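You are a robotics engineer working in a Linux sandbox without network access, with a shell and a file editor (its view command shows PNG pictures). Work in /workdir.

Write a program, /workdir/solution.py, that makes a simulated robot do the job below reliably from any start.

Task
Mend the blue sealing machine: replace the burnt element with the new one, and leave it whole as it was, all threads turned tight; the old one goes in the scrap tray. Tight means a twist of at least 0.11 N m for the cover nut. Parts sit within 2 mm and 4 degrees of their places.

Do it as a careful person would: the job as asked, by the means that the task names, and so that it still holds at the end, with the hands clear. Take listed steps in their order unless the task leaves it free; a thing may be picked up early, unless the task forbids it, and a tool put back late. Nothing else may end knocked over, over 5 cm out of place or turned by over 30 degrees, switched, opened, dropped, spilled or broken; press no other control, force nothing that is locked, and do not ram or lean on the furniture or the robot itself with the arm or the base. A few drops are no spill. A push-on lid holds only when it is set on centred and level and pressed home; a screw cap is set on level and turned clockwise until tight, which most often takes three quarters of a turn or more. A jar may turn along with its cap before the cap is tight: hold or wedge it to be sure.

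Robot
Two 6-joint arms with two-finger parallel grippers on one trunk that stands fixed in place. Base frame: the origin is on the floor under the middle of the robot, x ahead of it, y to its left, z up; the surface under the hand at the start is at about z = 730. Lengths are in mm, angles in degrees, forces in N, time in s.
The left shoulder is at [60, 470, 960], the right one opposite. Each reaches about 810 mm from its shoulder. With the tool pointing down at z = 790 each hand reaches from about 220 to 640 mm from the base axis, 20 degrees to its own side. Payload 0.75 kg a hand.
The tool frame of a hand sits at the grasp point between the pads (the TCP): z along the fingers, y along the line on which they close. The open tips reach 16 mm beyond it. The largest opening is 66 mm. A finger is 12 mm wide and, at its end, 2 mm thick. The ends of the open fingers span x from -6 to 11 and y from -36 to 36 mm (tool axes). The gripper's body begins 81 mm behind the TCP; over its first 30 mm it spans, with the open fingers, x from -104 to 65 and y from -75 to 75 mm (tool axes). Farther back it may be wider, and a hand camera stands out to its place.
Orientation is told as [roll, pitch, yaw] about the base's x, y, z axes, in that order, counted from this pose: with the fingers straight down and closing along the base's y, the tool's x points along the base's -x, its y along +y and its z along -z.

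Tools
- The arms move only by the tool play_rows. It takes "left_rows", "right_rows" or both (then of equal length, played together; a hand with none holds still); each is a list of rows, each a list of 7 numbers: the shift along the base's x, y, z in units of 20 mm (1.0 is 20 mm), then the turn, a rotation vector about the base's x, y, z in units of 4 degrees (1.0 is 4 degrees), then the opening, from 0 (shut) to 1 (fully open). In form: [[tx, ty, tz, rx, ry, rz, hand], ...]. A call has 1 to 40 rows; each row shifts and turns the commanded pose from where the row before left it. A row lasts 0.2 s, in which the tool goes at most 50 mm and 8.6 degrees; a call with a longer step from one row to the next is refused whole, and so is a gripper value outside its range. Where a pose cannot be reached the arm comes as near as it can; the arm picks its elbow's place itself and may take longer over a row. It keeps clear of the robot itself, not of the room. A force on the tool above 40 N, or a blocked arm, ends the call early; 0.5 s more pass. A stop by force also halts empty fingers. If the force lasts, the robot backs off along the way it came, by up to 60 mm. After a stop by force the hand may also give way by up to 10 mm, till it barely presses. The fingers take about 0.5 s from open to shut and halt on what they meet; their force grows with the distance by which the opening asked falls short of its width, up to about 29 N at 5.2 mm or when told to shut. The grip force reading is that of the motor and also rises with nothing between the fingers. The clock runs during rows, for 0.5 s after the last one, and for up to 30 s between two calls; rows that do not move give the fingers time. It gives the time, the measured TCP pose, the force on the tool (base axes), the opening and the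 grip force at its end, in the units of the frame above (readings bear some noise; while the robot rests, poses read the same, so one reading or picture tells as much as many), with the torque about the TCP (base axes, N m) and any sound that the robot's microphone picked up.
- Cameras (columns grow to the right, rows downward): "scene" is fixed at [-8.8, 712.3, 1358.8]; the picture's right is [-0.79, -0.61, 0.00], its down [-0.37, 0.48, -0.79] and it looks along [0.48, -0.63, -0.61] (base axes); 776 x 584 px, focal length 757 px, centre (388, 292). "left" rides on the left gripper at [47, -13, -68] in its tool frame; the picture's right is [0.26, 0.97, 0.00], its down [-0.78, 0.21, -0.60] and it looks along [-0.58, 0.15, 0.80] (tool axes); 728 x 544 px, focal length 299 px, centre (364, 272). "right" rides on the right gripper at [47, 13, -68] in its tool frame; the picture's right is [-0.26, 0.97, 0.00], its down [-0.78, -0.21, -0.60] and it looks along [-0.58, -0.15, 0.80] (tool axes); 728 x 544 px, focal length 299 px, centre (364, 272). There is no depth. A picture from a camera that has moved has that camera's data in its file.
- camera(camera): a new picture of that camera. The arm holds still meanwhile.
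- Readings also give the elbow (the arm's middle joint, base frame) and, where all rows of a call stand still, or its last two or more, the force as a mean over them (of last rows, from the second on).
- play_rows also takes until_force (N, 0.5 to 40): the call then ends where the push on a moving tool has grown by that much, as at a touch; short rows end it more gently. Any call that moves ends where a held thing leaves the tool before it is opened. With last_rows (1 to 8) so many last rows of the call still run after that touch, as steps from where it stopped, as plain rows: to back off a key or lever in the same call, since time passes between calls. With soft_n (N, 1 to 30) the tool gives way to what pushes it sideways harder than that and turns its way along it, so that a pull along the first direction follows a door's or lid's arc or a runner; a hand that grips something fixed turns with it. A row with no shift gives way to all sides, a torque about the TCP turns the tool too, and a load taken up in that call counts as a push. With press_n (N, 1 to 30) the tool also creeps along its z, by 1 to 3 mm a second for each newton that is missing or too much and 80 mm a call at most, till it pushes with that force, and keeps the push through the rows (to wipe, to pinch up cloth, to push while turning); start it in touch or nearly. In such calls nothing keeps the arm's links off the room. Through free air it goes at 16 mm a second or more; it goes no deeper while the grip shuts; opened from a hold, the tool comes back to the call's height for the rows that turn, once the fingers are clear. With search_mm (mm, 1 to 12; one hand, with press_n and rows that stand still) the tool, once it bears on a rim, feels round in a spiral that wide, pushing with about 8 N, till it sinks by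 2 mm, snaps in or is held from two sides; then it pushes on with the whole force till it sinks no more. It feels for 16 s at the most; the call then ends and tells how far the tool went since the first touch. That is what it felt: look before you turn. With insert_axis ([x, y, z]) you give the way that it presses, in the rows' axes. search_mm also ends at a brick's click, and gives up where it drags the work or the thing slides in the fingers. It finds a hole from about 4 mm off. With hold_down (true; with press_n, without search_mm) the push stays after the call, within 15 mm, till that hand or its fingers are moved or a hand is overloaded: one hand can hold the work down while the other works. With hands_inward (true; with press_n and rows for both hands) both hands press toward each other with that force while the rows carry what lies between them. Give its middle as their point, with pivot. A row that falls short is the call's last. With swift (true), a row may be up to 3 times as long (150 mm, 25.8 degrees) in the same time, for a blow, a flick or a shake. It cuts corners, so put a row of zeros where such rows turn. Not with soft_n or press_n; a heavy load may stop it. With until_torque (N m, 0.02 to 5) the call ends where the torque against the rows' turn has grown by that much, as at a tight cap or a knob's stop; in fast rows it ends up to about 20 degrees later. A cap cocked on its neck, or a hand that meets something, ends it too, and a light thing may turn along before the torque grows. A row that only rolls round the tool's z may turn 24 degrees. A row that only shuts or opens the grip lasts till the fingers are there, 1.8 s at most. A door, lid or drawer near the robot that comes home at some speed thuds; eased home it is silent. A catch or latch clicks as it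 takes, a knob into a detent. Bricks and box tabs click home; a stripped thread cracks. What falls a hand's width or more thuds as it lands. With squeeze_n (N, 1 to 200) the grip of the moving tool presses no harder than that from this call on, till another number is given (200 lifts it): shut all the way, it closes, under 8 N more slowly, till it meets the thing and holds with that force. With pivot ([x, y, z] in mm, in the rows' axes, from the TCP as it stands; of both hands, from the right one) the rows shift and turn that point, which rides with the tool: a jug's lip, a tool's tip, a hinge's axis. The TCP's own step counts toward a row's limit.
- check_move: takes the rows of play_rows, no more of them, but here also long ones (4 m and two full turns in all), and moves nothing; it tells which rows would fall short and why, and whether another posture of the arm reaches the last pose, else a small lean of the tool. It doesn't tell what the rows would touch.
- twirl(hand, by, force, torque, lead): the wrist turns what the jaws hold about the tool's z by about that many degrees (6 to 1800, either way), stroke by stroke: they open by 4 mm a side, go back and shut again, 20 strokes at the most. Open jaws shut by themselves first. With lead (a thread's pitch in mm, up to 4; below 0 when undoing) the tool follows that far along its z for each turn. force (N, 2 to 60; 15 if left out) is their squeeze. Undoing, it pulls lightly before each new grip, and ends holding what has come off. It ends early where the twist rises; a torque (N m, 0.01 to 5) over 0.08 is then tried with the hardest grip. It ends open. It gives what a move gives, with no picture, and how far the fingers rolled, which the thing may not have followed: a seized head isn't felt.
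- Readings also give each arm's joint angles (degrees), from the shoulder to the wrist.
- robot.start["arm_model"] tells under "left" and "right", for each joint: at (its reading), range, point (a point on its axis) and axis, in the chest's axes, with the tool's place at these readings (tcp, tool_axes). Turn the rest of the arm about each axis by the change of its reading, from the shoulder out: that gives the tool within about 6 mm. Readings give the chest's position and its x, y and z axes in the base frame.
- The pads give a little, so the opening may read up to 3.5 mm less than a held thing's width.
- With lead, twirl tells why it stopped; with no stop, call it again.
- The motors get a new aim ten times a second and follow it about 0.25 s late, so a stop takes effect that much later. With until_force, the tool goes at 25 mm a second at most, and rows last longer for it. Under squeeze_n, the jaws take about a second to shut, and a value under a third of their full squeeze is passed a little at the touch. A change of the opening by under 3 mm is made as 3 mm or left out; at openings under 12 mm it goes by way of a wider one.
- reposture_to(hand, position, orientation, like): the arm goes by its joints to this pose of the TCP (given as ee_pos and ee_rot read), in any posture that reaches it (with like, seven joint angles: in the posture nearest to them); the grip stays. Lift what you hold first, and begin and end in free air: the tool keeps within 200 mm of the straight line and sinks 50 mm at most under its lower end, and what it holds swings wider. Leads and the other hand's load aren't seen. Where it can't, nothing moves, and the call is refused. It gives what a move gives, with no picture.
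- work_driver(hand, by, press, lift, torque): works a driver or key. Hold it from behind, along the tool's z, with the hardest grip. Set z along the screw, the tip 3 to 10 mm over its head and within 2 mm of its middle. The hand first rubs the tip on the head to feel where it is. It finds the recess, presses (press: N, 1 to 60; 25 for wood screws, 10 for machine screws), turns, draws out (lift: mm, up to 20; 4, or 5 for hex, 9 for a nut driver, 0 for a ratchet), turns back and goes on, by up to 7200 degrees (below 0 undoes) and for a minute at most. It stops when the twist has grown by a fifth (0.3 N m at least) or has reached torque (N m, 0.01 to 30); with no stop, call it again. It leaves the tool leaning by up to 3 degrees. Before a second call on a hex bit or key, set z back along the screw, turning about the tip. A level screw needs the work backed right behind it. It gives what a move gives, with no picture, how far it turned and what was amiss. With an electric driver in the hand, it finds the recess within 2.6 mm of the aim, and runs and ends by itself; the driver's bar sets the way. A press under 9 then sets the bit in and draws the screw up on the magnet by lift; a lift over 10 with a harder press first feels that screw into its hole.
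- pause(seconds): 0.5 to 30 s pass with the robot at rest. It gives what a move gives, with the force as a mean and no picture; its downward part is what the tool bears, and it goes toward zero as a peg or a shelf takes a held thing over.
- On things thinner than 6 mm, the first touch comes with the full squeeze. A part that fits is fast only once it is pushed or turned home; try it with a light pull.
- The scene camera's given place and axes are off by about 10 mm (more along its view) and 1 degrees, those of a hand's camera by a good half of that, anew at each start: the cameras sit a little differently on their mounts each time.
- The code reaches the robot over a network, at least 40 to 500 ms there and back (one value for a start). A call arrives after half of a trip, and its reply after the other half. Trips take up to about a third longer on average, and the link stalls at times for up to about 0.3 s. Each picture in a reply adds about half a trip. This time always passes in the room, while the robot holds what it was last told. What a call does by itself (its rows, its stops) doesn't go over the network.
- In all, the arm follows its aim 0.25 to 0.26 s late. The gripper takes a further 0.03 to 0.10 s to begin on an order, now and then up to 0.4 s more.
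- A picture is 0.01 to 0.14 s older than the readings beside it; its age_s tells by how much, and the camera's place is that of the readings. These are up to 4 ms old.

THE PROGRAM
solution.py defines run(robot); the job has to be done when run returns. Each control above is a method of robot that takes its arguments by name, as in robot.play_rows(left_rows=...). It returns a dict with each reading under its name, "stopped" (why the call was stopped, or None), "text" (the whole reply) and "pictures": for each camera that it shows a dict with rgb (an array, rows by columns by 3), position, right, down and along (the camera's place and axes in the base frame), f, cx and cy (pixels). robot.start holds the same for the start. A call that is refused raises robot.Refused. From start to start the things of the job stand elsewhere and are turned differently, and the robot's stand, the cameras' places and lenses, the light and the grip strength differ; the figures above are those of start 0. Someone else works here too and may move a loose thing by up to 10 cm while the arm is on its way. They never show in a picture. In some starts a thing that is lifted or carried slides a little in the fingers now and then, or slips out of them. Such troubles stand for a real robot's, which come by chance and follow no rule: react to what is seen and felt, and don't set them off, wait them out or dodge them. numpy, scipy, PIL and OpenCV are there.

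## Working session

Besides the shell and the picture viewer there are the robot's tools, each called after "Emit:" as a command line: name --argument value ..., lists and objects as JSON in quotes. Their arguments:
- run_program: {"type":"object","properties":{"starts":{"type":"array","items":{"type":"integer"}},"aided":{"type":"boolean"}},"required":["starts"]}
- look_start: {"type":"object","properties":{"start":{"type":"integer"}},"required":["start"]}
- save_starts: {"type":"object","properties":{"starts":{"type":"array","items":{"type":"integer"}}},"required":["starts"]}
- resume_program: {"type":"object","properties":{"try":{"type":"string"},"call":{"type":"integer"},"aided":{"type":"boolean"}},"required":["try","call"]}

Start 0 reads:
t: 0.0
left_ee_pos: [321.5, 407.9, 1093.3]
left_ee_rot: [0.3, 0.9, -0.1]
left_contact_force: [-0.2, -0.8, -0.3]
left_moment: [-0.02, 0.03, 0.03]
left_width: 65.9
left_gripper_force: 0.0
left_joint angles: [13.4, -16.2, 0.0, 100.8, 0.0, 96.4, 13.2]
left_elbow: [33.9, 476.0, 1265.0]
right_ee_pos: [394.7, -469.4, 1034.2]
right_ee_rot: [-0.1, 1.1, 0.2]
right_contact_force: [0.0, -0.6, 0.1]
right_moment: [0.02, 0.01, 0.02]
right_width: 65.9
right_gripper_force: 0.1
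right_joint angles: [0.1, -3.7, 0.0, 99.3, -0.1, 85.5, -0.1]
right_elbow: [100.0, -470.2, 1262.9]
chest position: [0.0, -0.0, 960.0]
chest axes: [[1.0, 0.0, 0.0], [0.0, 1.0, 0.0], [0.0, 0.0, 1.0]]
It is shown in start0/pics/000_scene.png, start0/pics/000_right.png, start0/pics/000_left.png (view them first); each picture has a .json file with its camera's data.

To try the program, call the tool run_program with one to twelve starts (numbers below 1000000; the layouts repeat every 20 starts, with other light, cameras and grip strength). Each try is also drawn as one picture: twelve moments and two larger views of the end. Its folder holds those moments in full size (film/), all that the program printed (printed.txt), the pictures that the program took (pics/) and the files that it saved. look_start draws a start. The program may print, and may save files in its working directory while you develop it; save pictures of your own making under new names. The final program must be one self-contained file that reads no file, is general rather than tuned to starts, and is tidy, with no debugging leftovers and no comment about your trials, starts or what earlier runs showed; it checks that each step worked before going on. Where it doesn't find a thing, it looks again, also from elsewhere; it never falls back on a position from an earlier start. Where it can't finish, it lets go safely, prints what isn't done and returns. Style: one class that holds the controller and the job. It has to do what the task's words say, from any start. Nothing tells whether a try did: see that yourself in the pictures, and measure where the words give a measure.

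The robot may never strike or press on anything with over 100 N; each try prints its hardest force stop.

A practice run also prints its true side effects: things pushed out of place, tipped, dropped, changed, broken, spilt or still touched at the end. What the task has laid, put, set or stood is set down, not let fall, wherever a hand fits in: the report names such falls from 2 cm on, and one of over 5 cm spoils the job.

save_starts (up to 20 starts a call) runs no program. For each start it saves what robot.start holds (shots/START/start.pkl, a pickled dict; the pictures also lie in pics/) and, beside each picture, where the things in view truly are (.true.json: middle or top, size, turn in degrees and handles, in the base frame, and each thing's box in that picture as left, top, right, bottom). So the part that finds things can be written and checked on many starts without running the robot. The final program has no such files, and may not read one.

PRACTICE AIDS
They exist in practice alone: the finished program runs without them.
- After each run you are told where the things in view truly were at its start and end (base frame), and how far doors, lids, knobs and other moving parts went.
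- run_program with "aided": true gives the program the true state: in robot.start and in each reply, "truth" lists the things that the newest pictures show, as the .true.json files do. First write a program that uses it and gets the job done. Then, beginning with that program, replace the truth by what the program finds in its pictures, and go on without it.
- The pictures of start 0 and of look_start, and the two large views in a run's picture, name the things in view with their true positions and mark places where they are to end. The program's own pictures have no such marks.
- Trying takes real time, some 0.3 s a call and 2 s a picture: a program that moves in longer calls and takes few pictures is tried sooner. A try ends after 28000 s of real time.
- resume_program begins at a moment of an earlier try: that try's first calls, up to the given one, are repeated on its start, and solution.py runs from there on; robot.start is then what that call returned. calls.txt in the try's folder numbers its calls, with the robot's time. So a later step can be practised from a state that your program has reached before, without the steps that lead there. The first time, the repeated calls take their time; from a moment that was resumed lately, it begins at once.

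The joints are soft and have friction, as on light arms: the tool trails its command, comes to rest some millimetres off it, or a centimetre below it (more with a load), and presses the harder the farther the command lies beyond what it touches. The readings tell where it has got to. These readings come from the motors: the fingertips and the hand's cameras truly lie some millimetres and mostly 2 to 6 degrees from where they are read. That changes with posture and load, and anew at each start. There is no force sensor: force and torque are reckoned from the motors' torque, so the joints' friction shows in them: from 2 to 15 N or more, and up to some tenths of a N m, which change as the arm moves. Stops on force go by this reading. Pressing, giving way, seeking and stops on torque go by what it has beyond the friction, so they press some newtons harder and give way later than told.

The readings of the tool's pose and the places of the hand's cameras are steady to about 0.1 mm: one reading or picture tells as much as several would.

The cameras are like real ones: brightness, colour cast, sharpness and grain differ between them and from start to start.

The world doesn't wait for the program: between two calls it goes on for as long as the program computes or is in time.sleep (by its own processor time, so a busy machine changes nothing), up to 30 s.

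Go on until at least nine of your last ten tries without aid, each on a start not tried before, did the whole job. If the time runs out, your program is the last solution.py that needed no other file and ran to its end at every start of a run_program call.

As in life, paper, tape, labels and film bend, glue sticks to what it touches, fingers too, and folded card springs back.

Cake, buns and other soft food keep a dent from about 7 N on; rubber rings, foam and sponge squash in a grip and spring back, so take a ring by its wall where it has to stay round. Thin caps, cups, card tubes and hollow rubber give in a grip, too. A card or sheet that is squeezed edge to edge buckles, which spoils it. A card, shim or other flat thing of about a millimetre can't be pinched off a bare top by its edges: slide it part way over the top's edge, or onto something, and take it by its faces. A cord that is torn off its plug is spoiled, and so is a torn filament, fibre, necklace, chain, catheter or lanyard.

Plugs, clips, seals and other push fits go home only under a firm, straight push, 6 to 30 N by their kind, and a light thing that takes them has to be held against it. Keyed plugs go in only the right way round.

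```bash
cd /workdir; ls -laR . | head -50; for f in start0/pics/*.json; do echo $f; cat $f; echo; done; nproc; python3 --version
```

```text
.:
total 16
drwxr-xr-x  4 agent agent 4096 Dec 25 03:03 .
drwxr-xr-x 22 root  root  4096 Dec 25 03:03 ..
drwxr-xr-x  2 agent agent 4096 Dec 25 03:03 pics
drwxr-xr-x  3 agent agent 4096 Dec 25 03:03 start0

./pics:
total 8
drwxr-xr-x 2 agent agent 4096 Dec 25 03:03 .
drwxr-xr-x 4 agent agent 4096 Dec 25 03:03 ..

./start0:
total 12
drwxr-xr-x 3 agent agent 4096 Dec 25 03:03 .
drwxr-xr-x 4 agent agent 4096 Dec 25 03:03 ..
drwxr-xr-x 2 agent agent 4096 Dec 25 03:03 pics

./start0/pics:
total 1620
drwxr-xr-x 2 agent agent   4096 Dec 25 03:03 .
drwxr-xr-x 3 agent agent   4096 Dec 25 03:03 ..
-rw-r--r-- 1 agent agent    194 Jan  1  1970 000_left.json
-rw-r--r-- 1 agent agent 429291 Jan  1  1970 000_left.png
-rw-r--r-- 1 agent agent    198 Jan  1  1970 000_right.json
-rw-r--r-- 1 agent agent 486351 Jan  1  1970 000_right.png
-rw-r--r-- 1 agent agent    196 Jan  1  1970 000_scene.json
-rw-r--r-- 1 agent agent 719765 Jan  1  1970 000_scene.png
start0/pics/000_left.json
{"position": [274.4, 395.5, 1161.4], "right": [-0.255, 0.9669, 0.0091], "down": [0.786, 0.2018, 0.5842], "along": [0.5631, 0.1561, -0.8115], "f": 298.8, "cx": 364.0, "cy": 272.0, "age_s": 0.035}
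start0/pics/000_right.json
{"position": [349.5, -457.8, 1103.2], "right": [0.2521, 0.9677, -0.0068], "down": [0.7886, -0.2014, 0.5811], "along": [0.561, -0.1518, -0.8138], "f": 298.8, "cx": 364.0, "cy": 272.0, "age_s": 0.033}
start0/pics/000_scene.json
{"position": [-8.8, 712.3, 1358.8], "right": [-0.7912, -0.6116, 0.0], "down": [-0.3727, 0.4822, -0.7928], "along": [0.4849, -0.6273, -0.6094], "f": 757.2, "cx": 388.0, "cy": 292.0, "age_s": 0.098}
2
Python 3.13.15
```

View /workdir/start0/pics/000_scene.png

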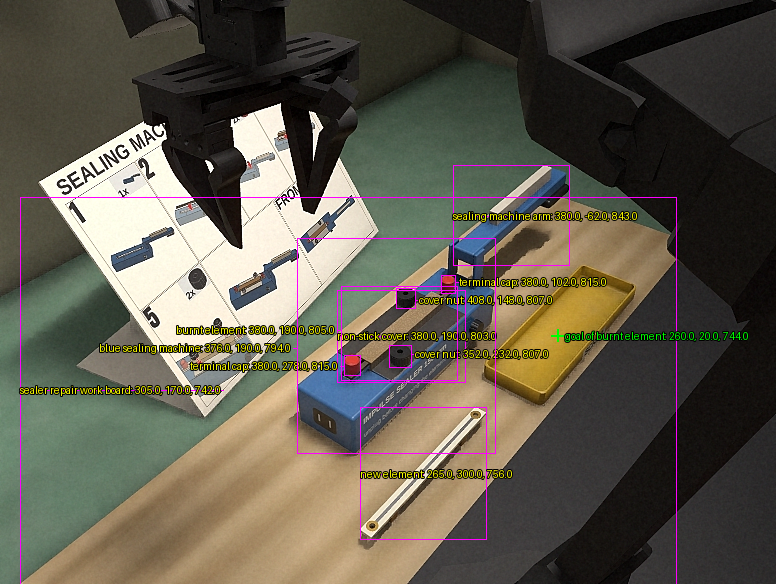

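View /workdir/start0/pics/000_right.png

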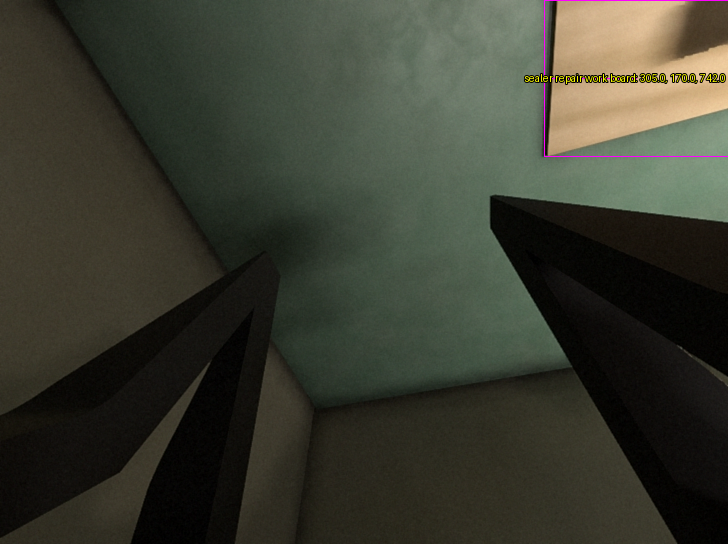

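View /workdir/start0/pics/000_left.png

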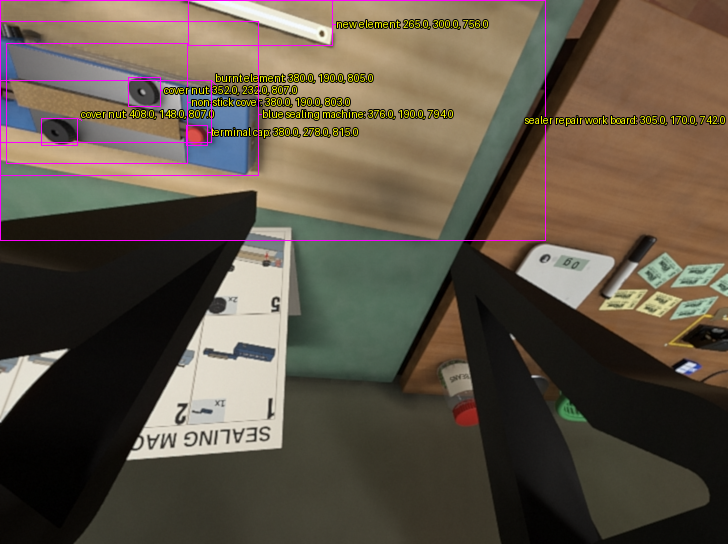

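Emit:
save_starts --starts '[0,1,2,3,4,5,6,7,8,9,10,11,12,13,14,15,16,17,18,19]'

```text
shots/0: start.pkl, pics/000_scene.true.json, pics/000_right.true.json, pics/000_left.true.json
shots/1: start.pkl, pics/000_scene.true.json, pics/000_right.true.json, pics/000_left.true.json
shots/2: start.pkl, pics/000_scene.true.json, pics/000_right.true.json, pics/000_left.true.json
shots/3: start.pkl, pics/000_scene.true.json, pics/000_right.true.json, pics/000_left.true.json
shots/4: start.pkl, pics/000_scene.true.json, pics/000_right.true.json, pics/000_left.true.json
shots/5: start.pkl, pics/000_scene.true.json, pics/000_right.true.json, pics/000_left.true.json
shots/6: start.pkl, pics/000_scene.true.json, pics/000_right.true.json, pics/000_left.true.json
shots/7: start.pkl, pics/000_scene.true.json, pics/000_right.true.json, pics/000_left.true.json
shots/8: start.pkl, pics/000_scene.true.json, pics/000_right.true.json, pics/000_left.true.json
shots/9: start.pkl, pics/000_scene.true.json, pics/000_right.true.json, pics/000_left.true.json
shots/10: start.pkl, pics/000_scene.true.json, pics/000_right.true.json, pics/000_left.true.json
shots/11: start.pkl, pics/000_scene.true.json, pics/000_right.true.json, pics/000_left.true.json
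shots/12: start.pkl, pics/000_scene.true.json, pics/000_right.true.json, pics/000_left.true.json
shots/13: start.pkl, pics/000_scene.true.json, pics/000_right.true.json, pics/000_left.true.json
shots/14: start.pkl, pics/000_scene.true.json, pics/000_right.true.json, pics/000_left.true.json
shots/15: start.pkl, pics/000_scene.true.json, pics/000_right.true.json, pics/000_left.true.json
shots/16: start.pkl, pics/000_scene.true.json, pics/000_right.true.json, pics/000_left.true.json
shots/17: start.pkl, pics/000_scene.true.json, pics/000_right.true.json, pics/000_left.true.json
shots/18: start.pkl, pics/000_scene.true.json, pics/000_right.true.json, pics/000_left.true.json
shots/19: start.pkl, pics/000_scene.true.json, pics/000_right.true.json, pics/000_left.true.json
```

```bash
cd /workdir; ls -R shots/0; cat shots/0/pics/000_scene.true.json; python3 -c "
import pickle
s=pickle.load(open('shots/0/start.pkl','rb'))
for k,v in s.items():
    if k!='pictures': print(k,':',v)
print({k:{a:(b if a!='rgb' else b.shape) for a,b in v.items()} for k,v in s['pictures'].items()})
"; pip list 2>/dev/null
```

```text
shots/0:
pics
start.pkl

shots/0/pics:
000_left.json
000_left.png
000_left.true.json
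000_right.json
000_right.png
000_right.true.json
000_scene.json
000_scene.png
000_scene.true.json
{"time_s": 0.0, "things": [{"name": "new element", "centre": [265.0, 300.0, 756.0], "size": [196.0, 14.0, 4.0], "yaw": -90.0, "tilt": 0, "foot_top_z": [754.0, 758.0], "box": [360, 407, 486, 539]}, {"name": "non-stick cover", "centre": [380.0, 190.0, 803.0], "size": [140.0, 76.0, 13.0], "yaw": -90.0, "tilt": 0, "foot_top_z": [797.0, 810.0], "box": [337, 290, 465, 382]}, {"name": "terminal cap", "centre": [380.0, 278.0, 815.0], "size": [16.0, 16.0, 15.0], "yaw": -90.0, "tilt": 0, "foot_top_z": [807.0, 822.0], "box": [344, 355, 360, 375]}, {"name": "terminal cap", "centre": [380.0, 102.0, 815.0], "size": [16.0, 16.0, 15.0], "yaw": -90.0, "tilt": 0, "foot_top_z": [807.0, 822.0], "box": [441, 275, 455, 293]}, {"name": "cover nut", "centre": [352.0, 232.0, 807.0], "size": [22.0, 22.0, 16.0], "yaw": -90.0, "tilt": 0, "foot_top_z": [799.0, 815.0], "box": [389, 345, 411, 367]}, {"name": "cover nut", "centre": [408.0, 148.0, 807.0], "size": [22.0, 22.0, 16.0], "yaw": -90.0, "tilt": 0, "foot_top_z": [799.0, 815.0], "box": [396, 288, 415, 308]}, {"name": "burnt element", "centre": [380.0, 190.0, 805.0], "size": [196.0, 14.0, 4.0], "yaw": -90.0, "tilt": 0, "foot_top_z": [803.0, 807.0], "box": [341, 286, 457, 380]}, {"name": "scrap tray", "top": [260.0, 20.0, 744.0], "size": [240.0, 70.0], "yaw": -90.0}, {"name": "blue sealing machine", "centre": [376.0, 190.0, 794.0], "size": [270.0, 89.0, 108.0], "yaw": -90.0, "tilt": 0, "foot_top_z": [740.0, 848.0], "box": [297, 238, 495, 453]}, {"name": "sealer repair work board", "centre": [305.0, 170.0, 742.0], "size": [900.0, 360.0, 24.0], "yaw": -90.0, "tilt": 0, "foot_top_z": [730.0, 754.0], "box": [20, 197, 676, 584]}, {"name": "sealing machine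 arm", "centre": [380.0, -62.0, 843.0], "moves": "turns", "axis": [1.0, 0.0, 0.0], "pivot": [380.0, 64.0, 838.0], "now": 178.0, "shut_open": [0.0, 178.0], "box": [453, 165, 569, 265]}]}stopped : None
text : t: 0.0
left_ee_pos: [321.5, 407.9, 1093.3]
left_ee_rot: [0.3, 0.9, -0.1]
left_contact_force: [-0.2, -0.8, -0.3]
left_moment: [-0.02, 0.03, 0.03]
left_width: 65.9
left_gripper_force: 0.0
left_joint angles: [13.4, -16.2, 0.0, 100.8, 0.0, 96.4, 13.2]
left_elbow: [33.9, 476.0, 1265.0]
right_ee_pos: [394.7, -469.4, 1034.2]
right_ee_rot: [-0.1, 1.1, 0.2]
right_contact_force: [0.0, -0.6, 0.1]
right_moment: [0.02, 0.01, 0.02]
right_width: 65.9
right_gripper_force: 0.1
right_joint angles: [0.1, -3.7, 0.0, 99.3, -0.1, 85.5, -0.1]
right_elbow: [100.0, -470.2, 1262.9]
chest position: [0.0, -0.0, 960.0]
chest axes: [[1.0, 0.0, 0.0], [0.0, 1.0, 0.0], [0.0, 0.0, 1.0]]
t : 0.0
left_ee_pos : [321.5, 407.9, 1093.3]
left_ee_rot : [0.3, 0.9, -0.1]
left_contact_force : [-0.2, -0.8, -0.3]
left_moment : [-0.02, 0.03, 0.03]
left_width : 65.9
left_gripper_force : 0.0
left_joint angles : [13.4, -16.2, 0.0, 100.8, 0.0, 96.4, 13.2]
left_elbow : [33.9, 476.0, 1265.0]
right_ee_pos : [394.7, -469.4, 1034.2]
right_ee_rot : [-0.1, 1.1, 0.2]
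right_contact_force : [0.0, -0.6, 0.1]
right_moment : [0.02, 0.01, 0.02]
right_width : 65.9
right_gripper_force : 0.1
right_joint angles : [0.1, -3.7, 0.0, 99.3, -0.1, 85.5, -0.1]
right_elbow : [100.0, -470.2, 1262.9]
chest position : [0.0, -0.0, 960.0]
chest axes : [[1.0, 0.0, 0.0], [0.0, 1.0, 0.0], [0.0, 0.0, 1.0]]
arm_model : {'left': {'at': [13.36, -16.21, 0.0, 100.82, -0.04, 96.37, 13.23], 'range': [[-175.0, 175.0], [-104.0, 70.0], [0.0, 0.0], [2.0, 178.0], [-175.0, 175.0], [-105.0, 126.0], [-175.0, 175.0]], 'point': [[60.0, 470.0, -48.0], [60.0, 470.0, 0.0], [60.0, 470.0, 0.0], [34.2, 476.1, 304.7], [227.9, 430.1, 323.5], [324.8, 407.1, 332.9], [323.0, 407.6, 228.1]], 'axis': [[0.0, 0.0, -1.0], [0.2311, 0.9729, 0.0], [0.0, 0.0, 0.0], [0.2311, 0.9729, 0.0], [-0.9686, 0.2301, -0.0939], [0.231, 0.9729, 0.0007], [0.0166, -0.0047, 0.9999]], 'slides': [False, False, False, False, False, False, False], 'tcp': [321.5, 408.0, 133.2], 'tool_axes': [[-0.9999, 0.0014, 0.0158], [0.0015, 1.0, 0.0047], [-0.0158, 0.0047, -0.9999]]}, 'right': {'at': [0.13, -3.7, 0.0, 99.31, -0.1, 85.53, -0.11], 'range': [[-175.0, 175.0], [-104.0, 70.0], [0.0, 0.0], [2.0, 178.0], [-175.0, 175.0], [-105.0, 126.0], [-175.0, 175.0]], 'point': [[60.0, -470.0, -48.1], [60.0, -470.0, 0.0], [60.0, -470.0, 0.0], [100.1, -469.9, 303.2], [299.1, -469.5, 283.7], [398.6, -469.2, 273.9], [396.5, -469.4, 169.2]], 'axis': [[0.0, 0.0, 1.0], [-0.0023, 1.0, 0.0], [0.0, 0.0, 0.0], [-0.0023, 1.0, 0.0], [0.9952, 0.0023, -0.0978], [-0.0024, 1.0, -0.0018], [-0.0199, -0.0019, -0.9998]], 'slides': [False, False, False, False, False, False, False], 'tcp': [394.7, -469.6, 74.2], 'tool_axes': [[-0.9998, -0.0036, 0.0191], [-0.0036, 1.0, -0.0018], [-0.0191, -0.0018, -0.9998]]}}
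{'scene': {'position': array([  -8.8,  712.3, 1358.8]), 'right': array([-0.7912, -0.6116,  0.    ]), 'down': array([-0.3727,  0.4822, -0.7928]), 'along': array([ 0.4849, -0.6273, -0.6094]), 'f': 757.2, 'cx': 388.0, 'cy': 292.0, 'age_s': 0.098, 'rgb': (584, 776, 3)}, 'right': {'position': array([ 349.5, -457.8, 1103.2]), 'right': array([ 0.2521,  0.9677, -0.0068]), 'down': array([ 0.7886, -0.2014,  0.5811]), 'along': array([ 0.561 , -0.1518, -0.8138]), 'f': 298.8, 'cx': 364.0, 'cy': 272.0, 'age_s': 0.033, 'rgb': (544, 728, 3)}, 'left': {'position': array([ 274.4,  395.5, 1161.4]), 'right': array([-0.255 ,  0.9669,  0.0091]), 'down': array([0.786 , 0.2018, 0.5842]), 'along': array([ 0.5631,  0.1561, -0.8115]), 'f': 298.8, 'cx': 364.0, 'cy': 272.0, 'age_s': 0.035, 'rgb': (544, 728, 3)}}
```

```bash
cd /workdir; python3 -c "
import pickle,json
import numpy as np
for i in range(20):
    s=pickle.load(open(f'shots/{i}/start.pkl','rb'))
    print('---',i, s['left_ee_pos'],s['right_ee_pos'],s['chest position'],s['pictures']['scene']['position'],s['pictures']['scene']['f'],s['pictures']['left']['f'])
    th={}
    for c in ['scene','left','right']:
        for t in json.load(open(f'shots/{i}/pics/000_{c}.true.json'))['things']:
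            th[(t['name'],tuple(t.get('centre',t.get('top'))))]=t
    for k,t in sorted(th.items()):
        print('  ',k,t.get('size'),t.get('yaw'),t.get('now',''))
" | head -150
python3 -c "
from PIL import Image
for k in range(2):
  W=Image.new('RGB',(776*2,584*2))
  for j in range(4):
    W.paste(Image.open(f'shots/{1+k*4+j}/pics/000_scene.png'),((j%2)*776,(j//2)*584))
  W.save(f'/tmp/m{k}.png')
"
```

```text
--- 0 [321.5, 407.9, 1093.3] [394.7, -469.4, 1034.2] [0.0, -0.0, 960.0] [  -8.8  712.3 1358.8] 757.2 298.8
   ('blue sealing machine', (376.0, 190.0, 794.0)) [270.0, 89.0, 108.0] -90.0 
   ('burnt element', (380.0, 190.0, 805.0)) [196.0, 14.0, 4.0] -90.0 
   ('cover nut', (352.0, 232.0, 807.0)) [22.0, 22.0, 16.0] -90.0 
   ('cover nut', (408.0, 148.0, 807.0)) [22.0, 22.0, 16.0] -90.0 
   ('new element', (265.0, 300.0, 756.0)) [196.0, 14.0, 4.0] -90.0 
   ('non-stick cover', (380.0, 190.0, 803.0)) [140.0, 76.0, 13.0] -90.0 
   ('scrap tray', (260.0, 20.0, 744.0)) [240.0, 70.0] -90.0 
   ('sealer repair work board', (305.0, 170.0, 742.0)) [900.0, 360.0, 24.0] -90.0 
   ('sealing machine arm', (380.0, -62.0, 843.0)) None None 178.0
   ('terminal cap', (380.0, 102.0, 815.0)) [16.0, 16.0, 15.0] -90.0 
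   ('terminal cap', (380.0, 278.0, 815.0)) [16.0, 16.0, 15.0] -90.0 
--- 1 [319.7, 454.9, 1079.3] [394.7, -470.7, 1034.3] [-0.1, -0.0, 959.9] [ 154.2  926.7 1211.4] 737.0 298.8
   ('blue sealing machine', (376.0, 240.0, 794.0)) [270.0, 89.0, 108.0] -90.0 
   ('burnt element', (380.0, 240.0, 805.0)) [196.0, 14.0, 4.0] -90.0 
   ('cover nut', (352.0, 282.0, 807.0)) [22.0, 22.0, 16.0] -90.0 
   ('cover nut', (408.0, 198.0, 807.0)) [22.0, 22.0, 16.0] -90.0 
   ('new element', (265.0, 350.0, 756.0)) [196.0, 14.0, 4.0] -90.0 
   ('non-stick cover', (380.0, 240.0, 803.0)) [140.0, 76.0, 13.0] -90.0 
   ('scrap tray', (260.0, 70.0, 744.0)) [240.0, 70.0] -90.0 
   ('sealer repair leaflet', (628.0, 285.0, 863.0)) [420.0, 193.0, 265.0] -96.0 
   ('sealer repair work board', (305.0, 220.0, 742.0)) [900.0, 360.0, 24.0] -90.0 
   ('terminal cap', (380.0, 152.0, 815.0)) [16.0, 16.0, 15.0] -90.0 
   ('terminal cap', (380.0, 328.0, 815.0)) [16.0, 16.0, 15.0] -90.0 
--- 2 [339.3, 401.9, 1065.2] [284.7, 32.9, 970.6] [0.1, 0.0, 960.1] [ -69.1  852.7 1115.4] 802.0 298.8
   ('blue sealing machine', (376.0, 190.0, 794.0)) [270.0, 89.0, 108.0] -90.0 
   ('burnt element', (380.0, 190.0, 805.0)) [196.0, 14.0, 4.0] -90.0 
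   ('cover nut', (352.0, 232.0, 807.0)) [22.0, 22.0, 16.0] -90.0 
   ('cover nut', (408.0, 148.0, 807.0)) [22.0, 22.0, 16.0] -90.0 
   ('new element', (265.0, 300.0, 756.0)) [196.0, 14.0, 4.0] -90.0 
   ('non-stick cover', (380.0, 190.0, 803.0)) [140.0, 76.0, 13.0] -90.0 
   ('scrap tray', (260.0, 20.0, 744.0)) [240.0, 70.0] -90.0 
   ('scrap tray', (260.0, 20.0, 751.0)) [250.0, 80.0, 22.0] -90.0 
   ('sealer repair leaflet', (630.0, 110.0, 863.0)) [420.0, 193.0, 265.0] -87.0 
   ('sealer repair work board', (305.0, 170.0, 742.0)) [900.0, 360.0, 24.0] -90.0 
   ('sealing machine arm', (380.0, -63.0, 843.0)) None None 178.0
   ('terminal cap', (380.0, 102.0, 815.0)) [16.0, 16.0, 15.0] -90.0 
   ('terminal cap', (380.0, 278.0, 815.0)) [16.0, 16.0, 15.0] -90.0 
--- 3 [317.2, 480.5, 1013.9] [285.2, 23.8, 970.8] [0.0, 0.1, 959.9] [ -97.  -466.1 1137.2] 802.3 298.8
   ('blue sealing machine', (376.0, 190.0, 794.0)) [270.0, 89.0, 108.0] -90.0 
   ('burnt element', (380.0, 190.0, 805.0)) [196.0, 14.0, 4.0] -90.0 
   ('cover nut', (352.0, 232.0, 807.0)) [22.0, 22.0, 16.0] -90.0 
   ('cover nut', (408.0, 148.0, 807.0)) [22.0, 22.0, 16.0] -90.0 
   ('kitchen scale tare button', (464.0, 795.0, 779.0)) None None -0.0
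   ('new element', (265.0, 300.0, 756.0)) [196.0, 14.0, 4.0] -90.0 
   ('non-stick cover', (380.0, 190.0, 803.0)) [140.0, 76.0, 13.0] -90.0 
   ('scrap tray', (260.0, 20.0, 744.0)) [240.0, 70.0] -90.0 
   ('scrap tray', (260.0, 20.0, 751.0)) [250.0, 80.0, 22.0] -90.0 
   ('sealer repair leaflet', (643.0, 234.0, 863.0)) [420.0, 193.0, 265.0] -84.0 
   ('sealer repair work board', (305.0, 170.0, 742.0)) [900.0, 360.0, 24.0] -90.0 
   ('sealing machine arm', (380.0, -63.0, 843.0)) None None 178.0
   ('terminal cap', (380.0, 102.0, 815.0)) [16.0, 16.0, 15.0] -90.0 
   ('terminal cap', (380.0, 278.0, 815.0)) [16.0, 16.0, 15.0] -90.0 
--- 4 [410.9, 419.8, 1090.5] [286.2, 18.0, 970.9] [0.2, -0.0, 960.0] [ 115.7  894.6 1097.1] 802.3 298.8
   ('blue sealing machine', (376.0, 140.0, 794.0)) [270.0, 89.0, 108.0] -90.0 
   ('burnt element', (380.0, 140.0, 805.0)) [196.0, 14.0, 4.0] -90.0 
   ('cover nut', (352.0, 182.0, 807.0)) [22.0, 22.0, 16.0] -90.0 
   ('cover nut', (408.0, 98.0, 807.0)) [22.0, 22.0, 16.0] -90.0 
   ('new element', (265.0, 250.0, 756.0)) [196.0, 14.0, 4.0] -90.0 
   ('non-stick cover', (380.0, 140.0, 803.0)) [140.0, 76.0, 13.0] -90.0 
   ('scrap tray', (260.0, -30.0, 744.0)) [240.0, 70.0] -90.0 
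   ('scrap tray', (260.0, -30.0, 751.0)) [250.0, 80.0, 22.0] -90.0 
   ('sealer repair leaflet', (615.0, 116.0, 863.0)) [420.0, 193.0, 265.0] -92.0 
   ('sealer repair work board', (305.0, 120.0, 742.0)) [900.0, 360.0, 24.0] -90.0 
   ('sealing machine arm', (380.0, -112.0, 843.0)) None None 178.0
   ('terminal cap', (380.0, 52.0, 815.0)) [16.0, 16.0, 15.0] -90.0 
   ('terminal cap', (380.0, 228.0, 815.0)) [16.0, 16.0, 15.0] -90.0 
--- 5 [378.6, 396.2, 1097.3] [394.7, -469.3, 1033.9] [0.1, 0.1, 960.0] [-323.   549.4 1267.5] 802.3 298.8
   ('blue sealing machine', (376.0, 190.0, 794.0)) [270.0, 89.0, 108.0] -90.0 
   ('burnt element', (380.0, 190.0, 805.0)) [196.0, 14.0, 4.0] -90.0 
   ('cover nut', (352.0, 232.0, 807.0)) [22.0, 22.0, 16.0] -90.0 
   ('cover nut', (408.0, 148.0, 807.0)) [22.0, 22.0, 16.0] -90.0 
   ('new element', (265.0, 300.0, 756.0)) [196.0, 14.0, 4.0] -90.0 
   ('non-stick cover', (380.0, 190.0, 803.0)) [140.0, 76.0, 13.0] -90.0 
   ('sealer repair leaflet', (636.0, 186.0, 863.0)) [420.0, 193.0, 265.0] -82.0 
   ('sealer repair work board', (305.0, 170.0, 742.0)) [900.0, 360.0, 24.0] -90.0 
   ('sealing machine arm', (380.0, -62.0, 843.0)) None None 178.0
   ('terminal cap', (380.0, 102.0, 815.0)) [16.0, 16.0, 15.0] -90.0 
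   ('terminal cap', (380.0, 278.0, 815.0)) [16.0, 16.0, 15.0] -90.0 
--- 6 [346.3, 416.5, 1069.6] [350.4, -0.6, 970.3] [-0.1, 0.1, 960.0] [ -60.6  897.9 1098.9] 764.1 298.8
   ('blue sealing machine', (376.0, 190.0, 794.0)) [270.0, 89.0, 108.0] -90.0 
   ('burnt element', (380.0, 190.0, 805.0)) [196.0, 14.0, 4.0] -90.0 
   ('cover nut', (352.0, 232.0, 807.0)) [22.0, 22.0, 16.0] -90.0 
   ('cover nut', (408.0, 148.0, 807.0)) [22.0, 22.0, 16.0] -90.0 
   ('new element', (265.0, 300.0, 756.0)) [196.0, 14.0, 4.0] -90.0 
   ('non-stick cover', (380.0, 190.0, 803.0)) [140.0, 76.0, 13.0] -90.0 
   ('scrap tray', (260.0, 20.0, 751.0)) [250.0, 80.0, 22.0] -90.0 
   ('sealer repair leaflet', (625.0, 255.0, 863.0)) [420.0, 193.0, 265.0] -91.0 
   ('sealer repair work board', (305.0, 170.0, 742.0)) [900.0, 360.0, 24.0] -90.0 
   ('sealing machine arm', (380.0, -63.0, 843.0)) None None 178.0
   ('terminal cap', (380.0, 102.0, 815.0)) [16.0, 16.0, 15.0] -90.0 
   ('terminal cap', (380.0, 278.0, 815.0)) [16.0, 16.0, 15.0] -90.0 
--- 7 [353.6, -10.1, 960.0] [322.4, -351.2, 1055.3] [0.0, 0.1, 960.1] [ 195.3  564.7 1193.1] 802.3 298.8
   ('blue sealing machine', (426.0, -160.0, 794.0)) [270.0, 89.0, 108.0] -90.0 
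   ('burnt element', (430.0, -160.0, 805.0)) [196.0, 14.0, 4.0] -90.0 
   ('cover nut', (402.0, -118.0, 807.0)) [22.0, 22.0, 16.0] -90.0 
   ('cover nut', (458.0, -202.0, 807.0)) [22.0, 22.0, 16.0] -90.0 
   ('new element', (315.0, -50.0, 756.0)) [196.0, 14.0, 4.0] -90.0 
   ('non-stick cover', (430.0, -160.0, 803.0)) [140.0, 76.0, 13.0] -90.0 
   ('scrap tray', (310.0, -330.0, 744.0)) [240.0, 70.0] -90.0 
   ('scrap tray', (310.0, -330.0, 751.0)) [250.0, 80.0, 22.0] -90.0 
   ('sealer repair leaflet', (673.0, -128.0, 863.0)) [420.0, 193.0, 265.0] -95.0 
   ('sealer repair work board', (355.0, -180.0, 742.0)) [900.0, 360.0, 24.0] -90.0 
   ('sealing machine arm', (430.0, -412.0, 843.0)) None None 178.0
   ('terminal cap', (430.0, -248.0, 815.0)) [16.0, 16.0, 15.0] -90.0 
   ('terminal cap', (430.0, -72.0, 815.0)) [16.0, 16.0, 15.0] -90.0 
--- 8 [350.6, 28.3, 971.2] [339.0, -309.8, 1035.3] [-0.1, -0.1, 959.9] [ 311.   552.9 1190.7] 714.4 298.8
   ('blue sealing machine', (426.0, -160.0, 794.0)) [270.0, 89.0, 108.0] -90.0 
   ('burnt element', (430.0, -160.0, 805.0)) [196.0, 14.0, 4.0] -90.0 
   ('cover nut', (402.0, -118.0, 807.0)) [22.0, 22.0, 16.0] -90.0 
   ('cover nut', (458.0, -202.0, 807.0)) [22.0, 22.0, 16.0] -90.0 
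   ('new element', (315.0, -50.0, 756.0)) [196.0, 14.0, 4.0] -90.0 
   ('non-stick cover', (430.0, -160.0, 803.0)) [140.0, 76.0, 13.0] -90.0 
   ('scrap tray', (310.0, -330.0, 744.0)) [240.0, 70.0] -90.0 
   ('scrap tray', (310.0, -330.0, 751.0)) [250.0, 80.0, 22.0] -90.0 
   ('sealer repair leaflet', (691.0, -180.0, 863.0)) [420.0, 193.0, 265.0] -99.0 
   ('sealer repair work board', (355.0, -180.0, 742.0)) [900.0, 360.0, 24.0] -90.0 
   ('sealing machine arm', (430.0, -412.0, 843.0)) None None 178.0
   ('terminal cap', (430.0, -248.0, 815.0)) [16.0, 16.0, 15.0] -90.0 
   ('terminal cap', (430.0, -72.0, 815.0)) [16.0, 16.0, 15.0] -90.0 
--- 9 [303.4, 417.2, 1097.0] [350.5, 7.6, 970.8] [-0.1, 0.1, 960.0] [  36.3  888.  1172.3] 802.3 298.8
   ('blue sealing machine', (376.0, 190.0, 794.0)) [270.0, 89.0, 108.0] -90.0 
   ('burnt element', (380.0, 190.0, 805.0)) [196.0, 14.0, 4.0] -90.0 
   ('cover nut', (352.0, 232.0, 807.0)) [22.0, 22.0, 16.0] -90.0 
   ('cover nut', (408.0, 148.0, 807.0)) [22.0, 22.0, 16.0] -90.0 
   ('new element', (265.0, 300.0, 756.0)) [196.0, 14.0, 4.0] -90.0 
   ('non-stick cover', (380.0, 190.0, 803.0)) [140.0, 76.0, 13.0] -90.0 
   ('scrap tray', (260.0, 20.0, 744.0)) [240.0, 70.0] -90.0 
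   ('scrap tray', (260.0, 20.0, 751.0)) [250.0, 80.0, 22.0] -90.0 
   ('sealer repair leaflet', (613.0, 214.0, 863.0)) [420.0, 193.0, 265.0] -92.0 
   ('sealer repair work board', (305.0, 170.0, 742.0)) [900.0, 360.0, 24.0] -90.0 
   ('sealing machine arm', (380.0, -62.0, 843.0)) None None 178.0
   ('terminal cap', (380.0, 102.0, 815.0)) [16.0, 16.0, 15.0] -90.0 
   ('terminal cap', (380.0, 278.0, 815.0)) [16.0, 16.0, 15.0] -90.0 
--- 10 [287.2, -14.6, 971.4] [417.6, -416.0, 1015.5] [0.1, -0.0, 960.1] [ 242.4  560.1 1154.6] 725.9 298.8
   ('blue sealing machine', (425.0, -160.0, 794.0)) [270.0, 89.0, 108.0] -90.0 
   ('burnt element', (430.0, -160.0, 805.0)) [196.0, 14.0, 4.0] -90.0 
   ('cover nut', (402.0, -118.0, 807.0)) [22.0, 22.0, 16.0] -90.0 
   ('cover nut', (458.0, -202.0, 807.0)) [22.0, 22.0, 16.0] -90.0 
   ('new element', (315.0, -50.0, 756.0)) [196.0, 14.0, 4.0] -90.0 
   ('non-stick cover', (430.0, -160.0, 803.0)) [140.0, 76.0, 13.0] -90.0 
   ('scrap tray', (310.0, -330.0, 744.0)) [240.0, 70.0] -90.0 
   ('scrap tray', (310.0, -330.0, 751.0)) [250.0, 80.0, 22.0] -90.0 
   ('sealer repair leaflet', (695.0, -189.0, 863.0)) [420.0, 193.0, 265.0] -98.0 
   ('sealer repair work board', (355.0, -180.0, 742.0)) [900.0, 360.0, 24.0] -90.0 
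   ('sealing machine arm', (430.0, -413.0, 843.0)) None None 178.0
   ('terminal cap', (430.0, -248.0, 815.0)) [16.0, 16.0, 15.0] -90.0 
   ('terminal cap', (430.0, -72.0, 815.0)) [16.0, 16.0, 15.0] -90.0 
--- 11 [363.0, 392.0, 1011.1] [394.5, -470.1, 1033.9] [0.1, 0.1, 960.0] [  -9.4 -224.5 1799.9] 615.3 298.8
   ('blue sealing machine', (376.0, 190.0, 794.0)) [270.0, 89.0, 108.0] -90.0 Exception ignored on flushing sys.stdout:
BrokenPipeError: [Errno 32] Broken pipe
```

View /tmp/m0.png

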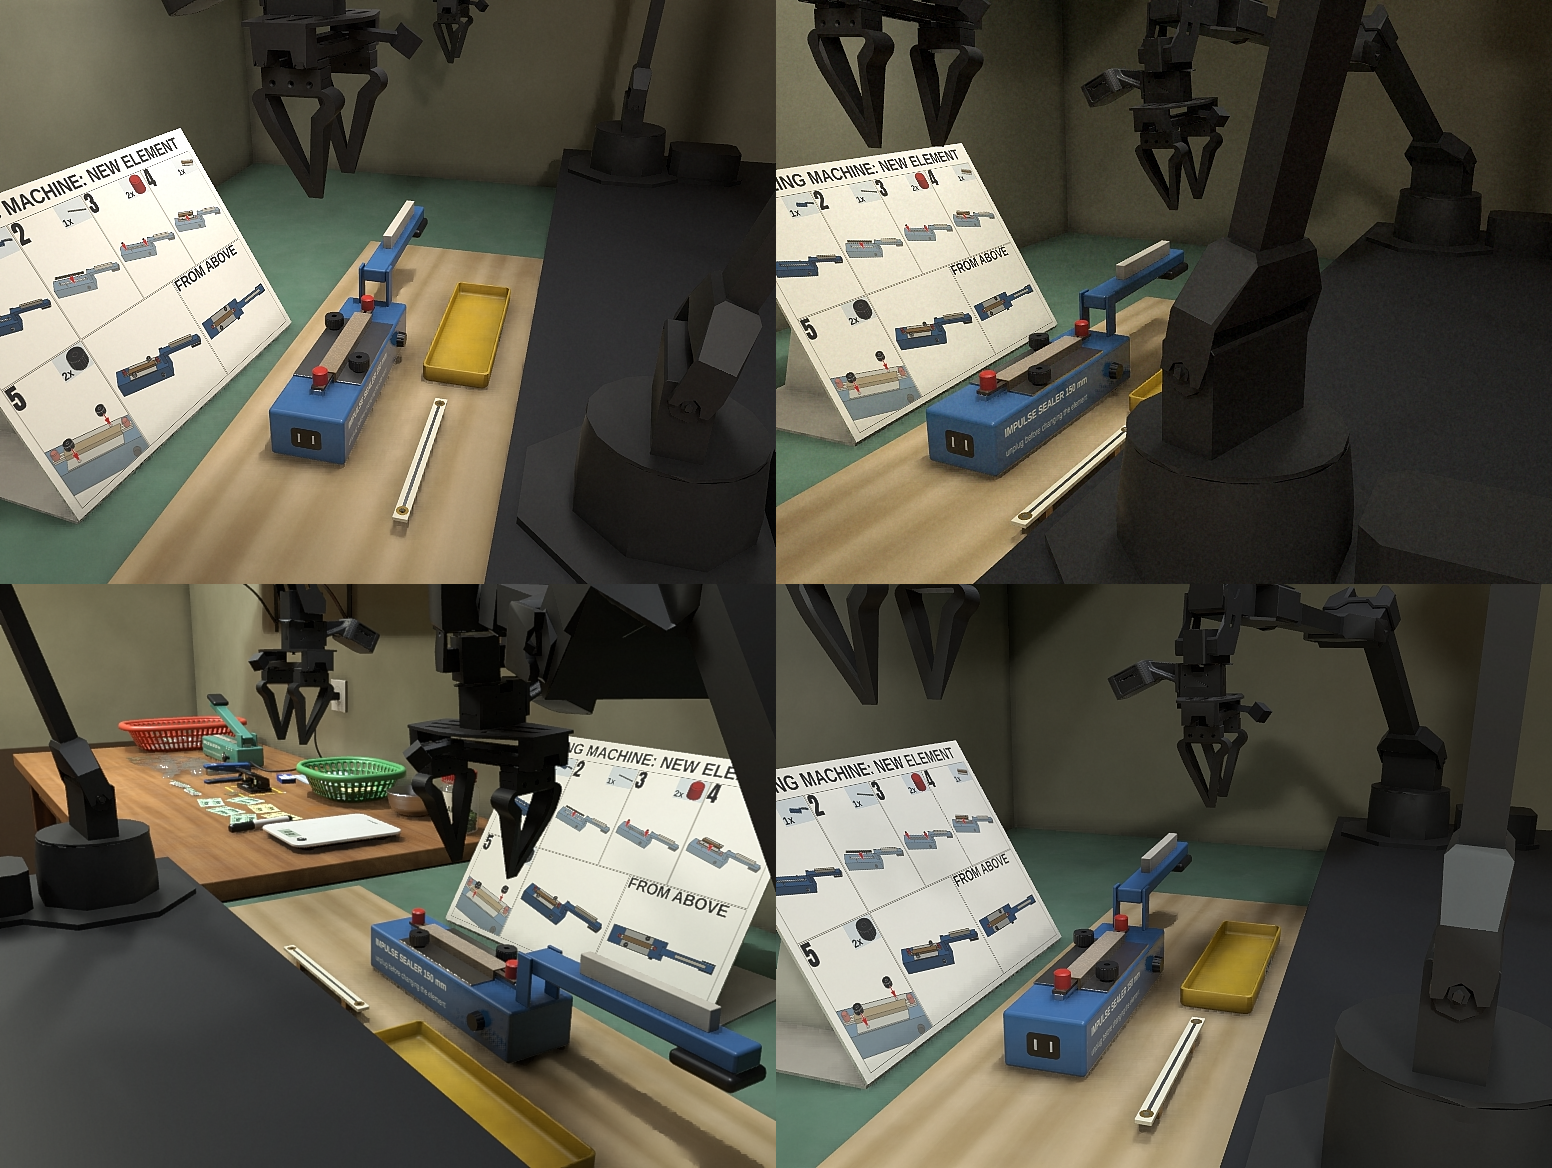

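```bash
cd /workdir; python3 -c "
import pickle,json
import numpy as np
for i in range(20):
    s=pickle.load(open(f'shots/{i}/start.pkl','rb'))
    th={}
    for c in ['scene','left','right']:
        for t in json.load(open(f'shots/{i}/pics/000_{c}.true.json'))['things']:
            th[t['name']]=t
    g=lambda n:(th[n].get('centre',th[n].get('top'))[:2],th[n].get('yaw')) if n in th else None
    print(i, s['left_ee_pos'],s['right_ee_pos'],s['pictures']['scene']['position'],'|',g('burnt element'),g('new element'),g('scrap tray'),g('sealer repair leaflet'), th.get('sealing machine arm',{}).get('now'))
"
python3 -c "
from PIL import Image
W=Image.new('RGB',(776*2,584*2))
for j,i in enumerate([7,8,11,13]):
    W.paste(Image.open(f'shots/{i}/pics/000_scene.png'),((j%2)*776,(j//2)*584))
W.save(f'/tmp/m1.png')
"
```

```text
0 [321.5, 407.9, 1093.3] [394.7, -469.4, 1034.2] [  -8.8  712.3 1358.8] | ([380.0, 190.0], -90.0) ([265.0, 300.0], -90.0) ([260.0, 20.0], -90.0) None 178.0
1 [319.7, 454.9, 1079.3] [394.7, -470.7, 1034.3] [ 154.2  926.7 1211.4] | ([380.0, 240.0], -90.0) ([265.0, 350.0], -90.0) ([260.0, 70.0], -90.0) ([628.0, 285.0], -96.0) None
2 [339.3, 401.9, 1065.2] [284.7, 32.9, 970.6] [ -69.1  852.7 1115.4] | ([380.0, 190.0], -90.0) ([265.0, 300.0], -90.0) ([260.0, 20.0], -90.0) ([630.0, 110.0], -87.0) 178.0
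3 [317.2, 480.5, 1013.9] [285.2, 23.8, 970.8] [ -97.  -466.1 1137.2] | ([380.0, 190.0], -90.0) ([265.0, 300.0], -90.0) ([260.0, 20.0], -90.0) ([643.0, 234.0], -84.0) 178.0
4 [410.9, 419.8, 1090.5] [286.2, 18.0, 970.9] [ 115.7  894.6 1097.1] | ([380.0, 140.0], -90.0) ([265.0, 250.0], -90.0) ([260.0, -30.0], -90.0) ([615.0, 116.0], -92.0) 178.0
5 [378.6, 396.2, 1097.3] [394.7, -469.3, 1033.9] [-323.   549.4 1267.5] | ([380.0, 190.0], -90.0) ([265.0, 300.0], -90.0) None ([636.0, 186.0], -82.0) 178.0
6 [346.3, 416.5, 1069.6] [350.4, -0.6, 970.3] [ -60.6  897.9 1098.9] | ([380.0, 190.0], -90.0) ([265.0, 300.0], -90.0) ([260.0, 20.0], -90.0) ([625.0, 255.0], -91.0) 178.0
7 [353.6, -10.1, 960.0] [322.4, -351.2, 1055.3] [ 195.3  564.7 1193.1] | ([430.0, -160.0], -90.0) ([315.0, -50.0], -90.0) ([310.0, -330.0], -90.0) ([673.0, -128.0], -95.0) 178.0
8 [350.6, 28.3, 971.2] [339.0, -309.8, 1035.3] [ 311.   552.9 1190.7] | ([430.0, -160.0], -90.0) ([315.0, -50.0], -90.0) ([310.0, -330.0], -90.0) ([691.0, -180.0], -99.0) 178.0
9 [303.4, 417.2, 1097.0] [350.5, 7.6, 970.8] [  36.3  888.  1172.3] | ([380.0, 190.0], -90.0) ([265.0, 300.0], -90.0) ([260.0, 20.0], -90.0) ([613.0, 214.0], -92.0) 178.0
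10 [287.2, -14.6, 971.4] [417.6, -416.0, 1015.5] [ 242.4  560.1 1154.6] | ([430.0, -160.0], -90.0) ([315.0, -50.0], -90.0) ([310.0, -330.0], -90.0) ([695.0, -189.0], -98.0) 178.0
11 [363.0, 392.0, 1011.1] [394.5, -470.1, 1033.9] [  -9.4 -224.5 1799.9] | ([380.0, 190.0], -90.0) ([265.0, 300.0], -90.0) ([260.0, 20.0], -90.0) ([629.0, 224.0], -86.0) None
12 [330.3, 415.1, 1069.5] [409.8, -558.4, 958.5] [ 132.2  814.2 1225.6] | ([380.0, 190.0], -90.0) ([265.0, 300.0], -90.0) ([260.0, 20.0], -90.0) None None
13 [349.6, 442.8, 1061.5] [285.6, 23.6, 970.7] [-143.6 -474.7 1130.3] | ([380.0, 190.0], -90.0) ([265.0, 300.0], -90.0) ([260.0, 20.0], -90.0) ([643.0, 155.0], -80.0) 178.0
14 [288.8, 389.7, 1037.3] [282.7, 45.7, 970.6] [ 116.9  858.7 1177.7] | ([380.0, 190.0], -90.0) ([265.0, 300.0], -90.0) ([260.0, 20.0], -90.0) ([600.0, 150.0], -90.0) 178.0
15 [362.5, 411.8, 1017.4] [350.6, 7.6, 970.9] [ 160.1  936.3 1174.6] | ([380.0, 190.0], -90.0) ([265.0, 300.0], -90.0) ([260.0, 20.0], -90.0) ([630.0, 228.0], -99.0) 178.0
16 [363.5, 384.6, 995.4] [287.2, 8.4, 1035.5] [ 153.8  881.5 1170.5] | ([380.0, 190.0], -90.0) ([265.0, 300.0], -90.0) ([260.0, 20.0], -90.0) ([623.0, 157.0], -91.0) 178.0
17 [307.7, 469.3, 1013.9] [284.7, 26.0, 970.3] [ 136.6  941.4 1066.6] | ([380.0, 190.0], -90.0) ([265.0, 300.0], -90.0) ([260.0, 20.0], -90.0) ([634.0, 166.0], -95.0) 178.0
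18 [351.2, 21.6, 970.6] [384.7, -436.4, 1004.6] [-237.7  227.6 1245.2] | ([430.0, -160.0], -90.0) ([315.0, -50.0], -90.0) ([310.0, -330.0], -90.0) ([675.0, -180.0], -83.0) 178.0
19 [287.7, 28.5, 1052.4] [376.8, -409.5, 1043.7] [ -72.3  486.5 1131.9] | ([430.0, -160.0], -90.0) ([315.0, -50.0], -90.0) ([310.0, -330.0], -90.0) None 178.0
```

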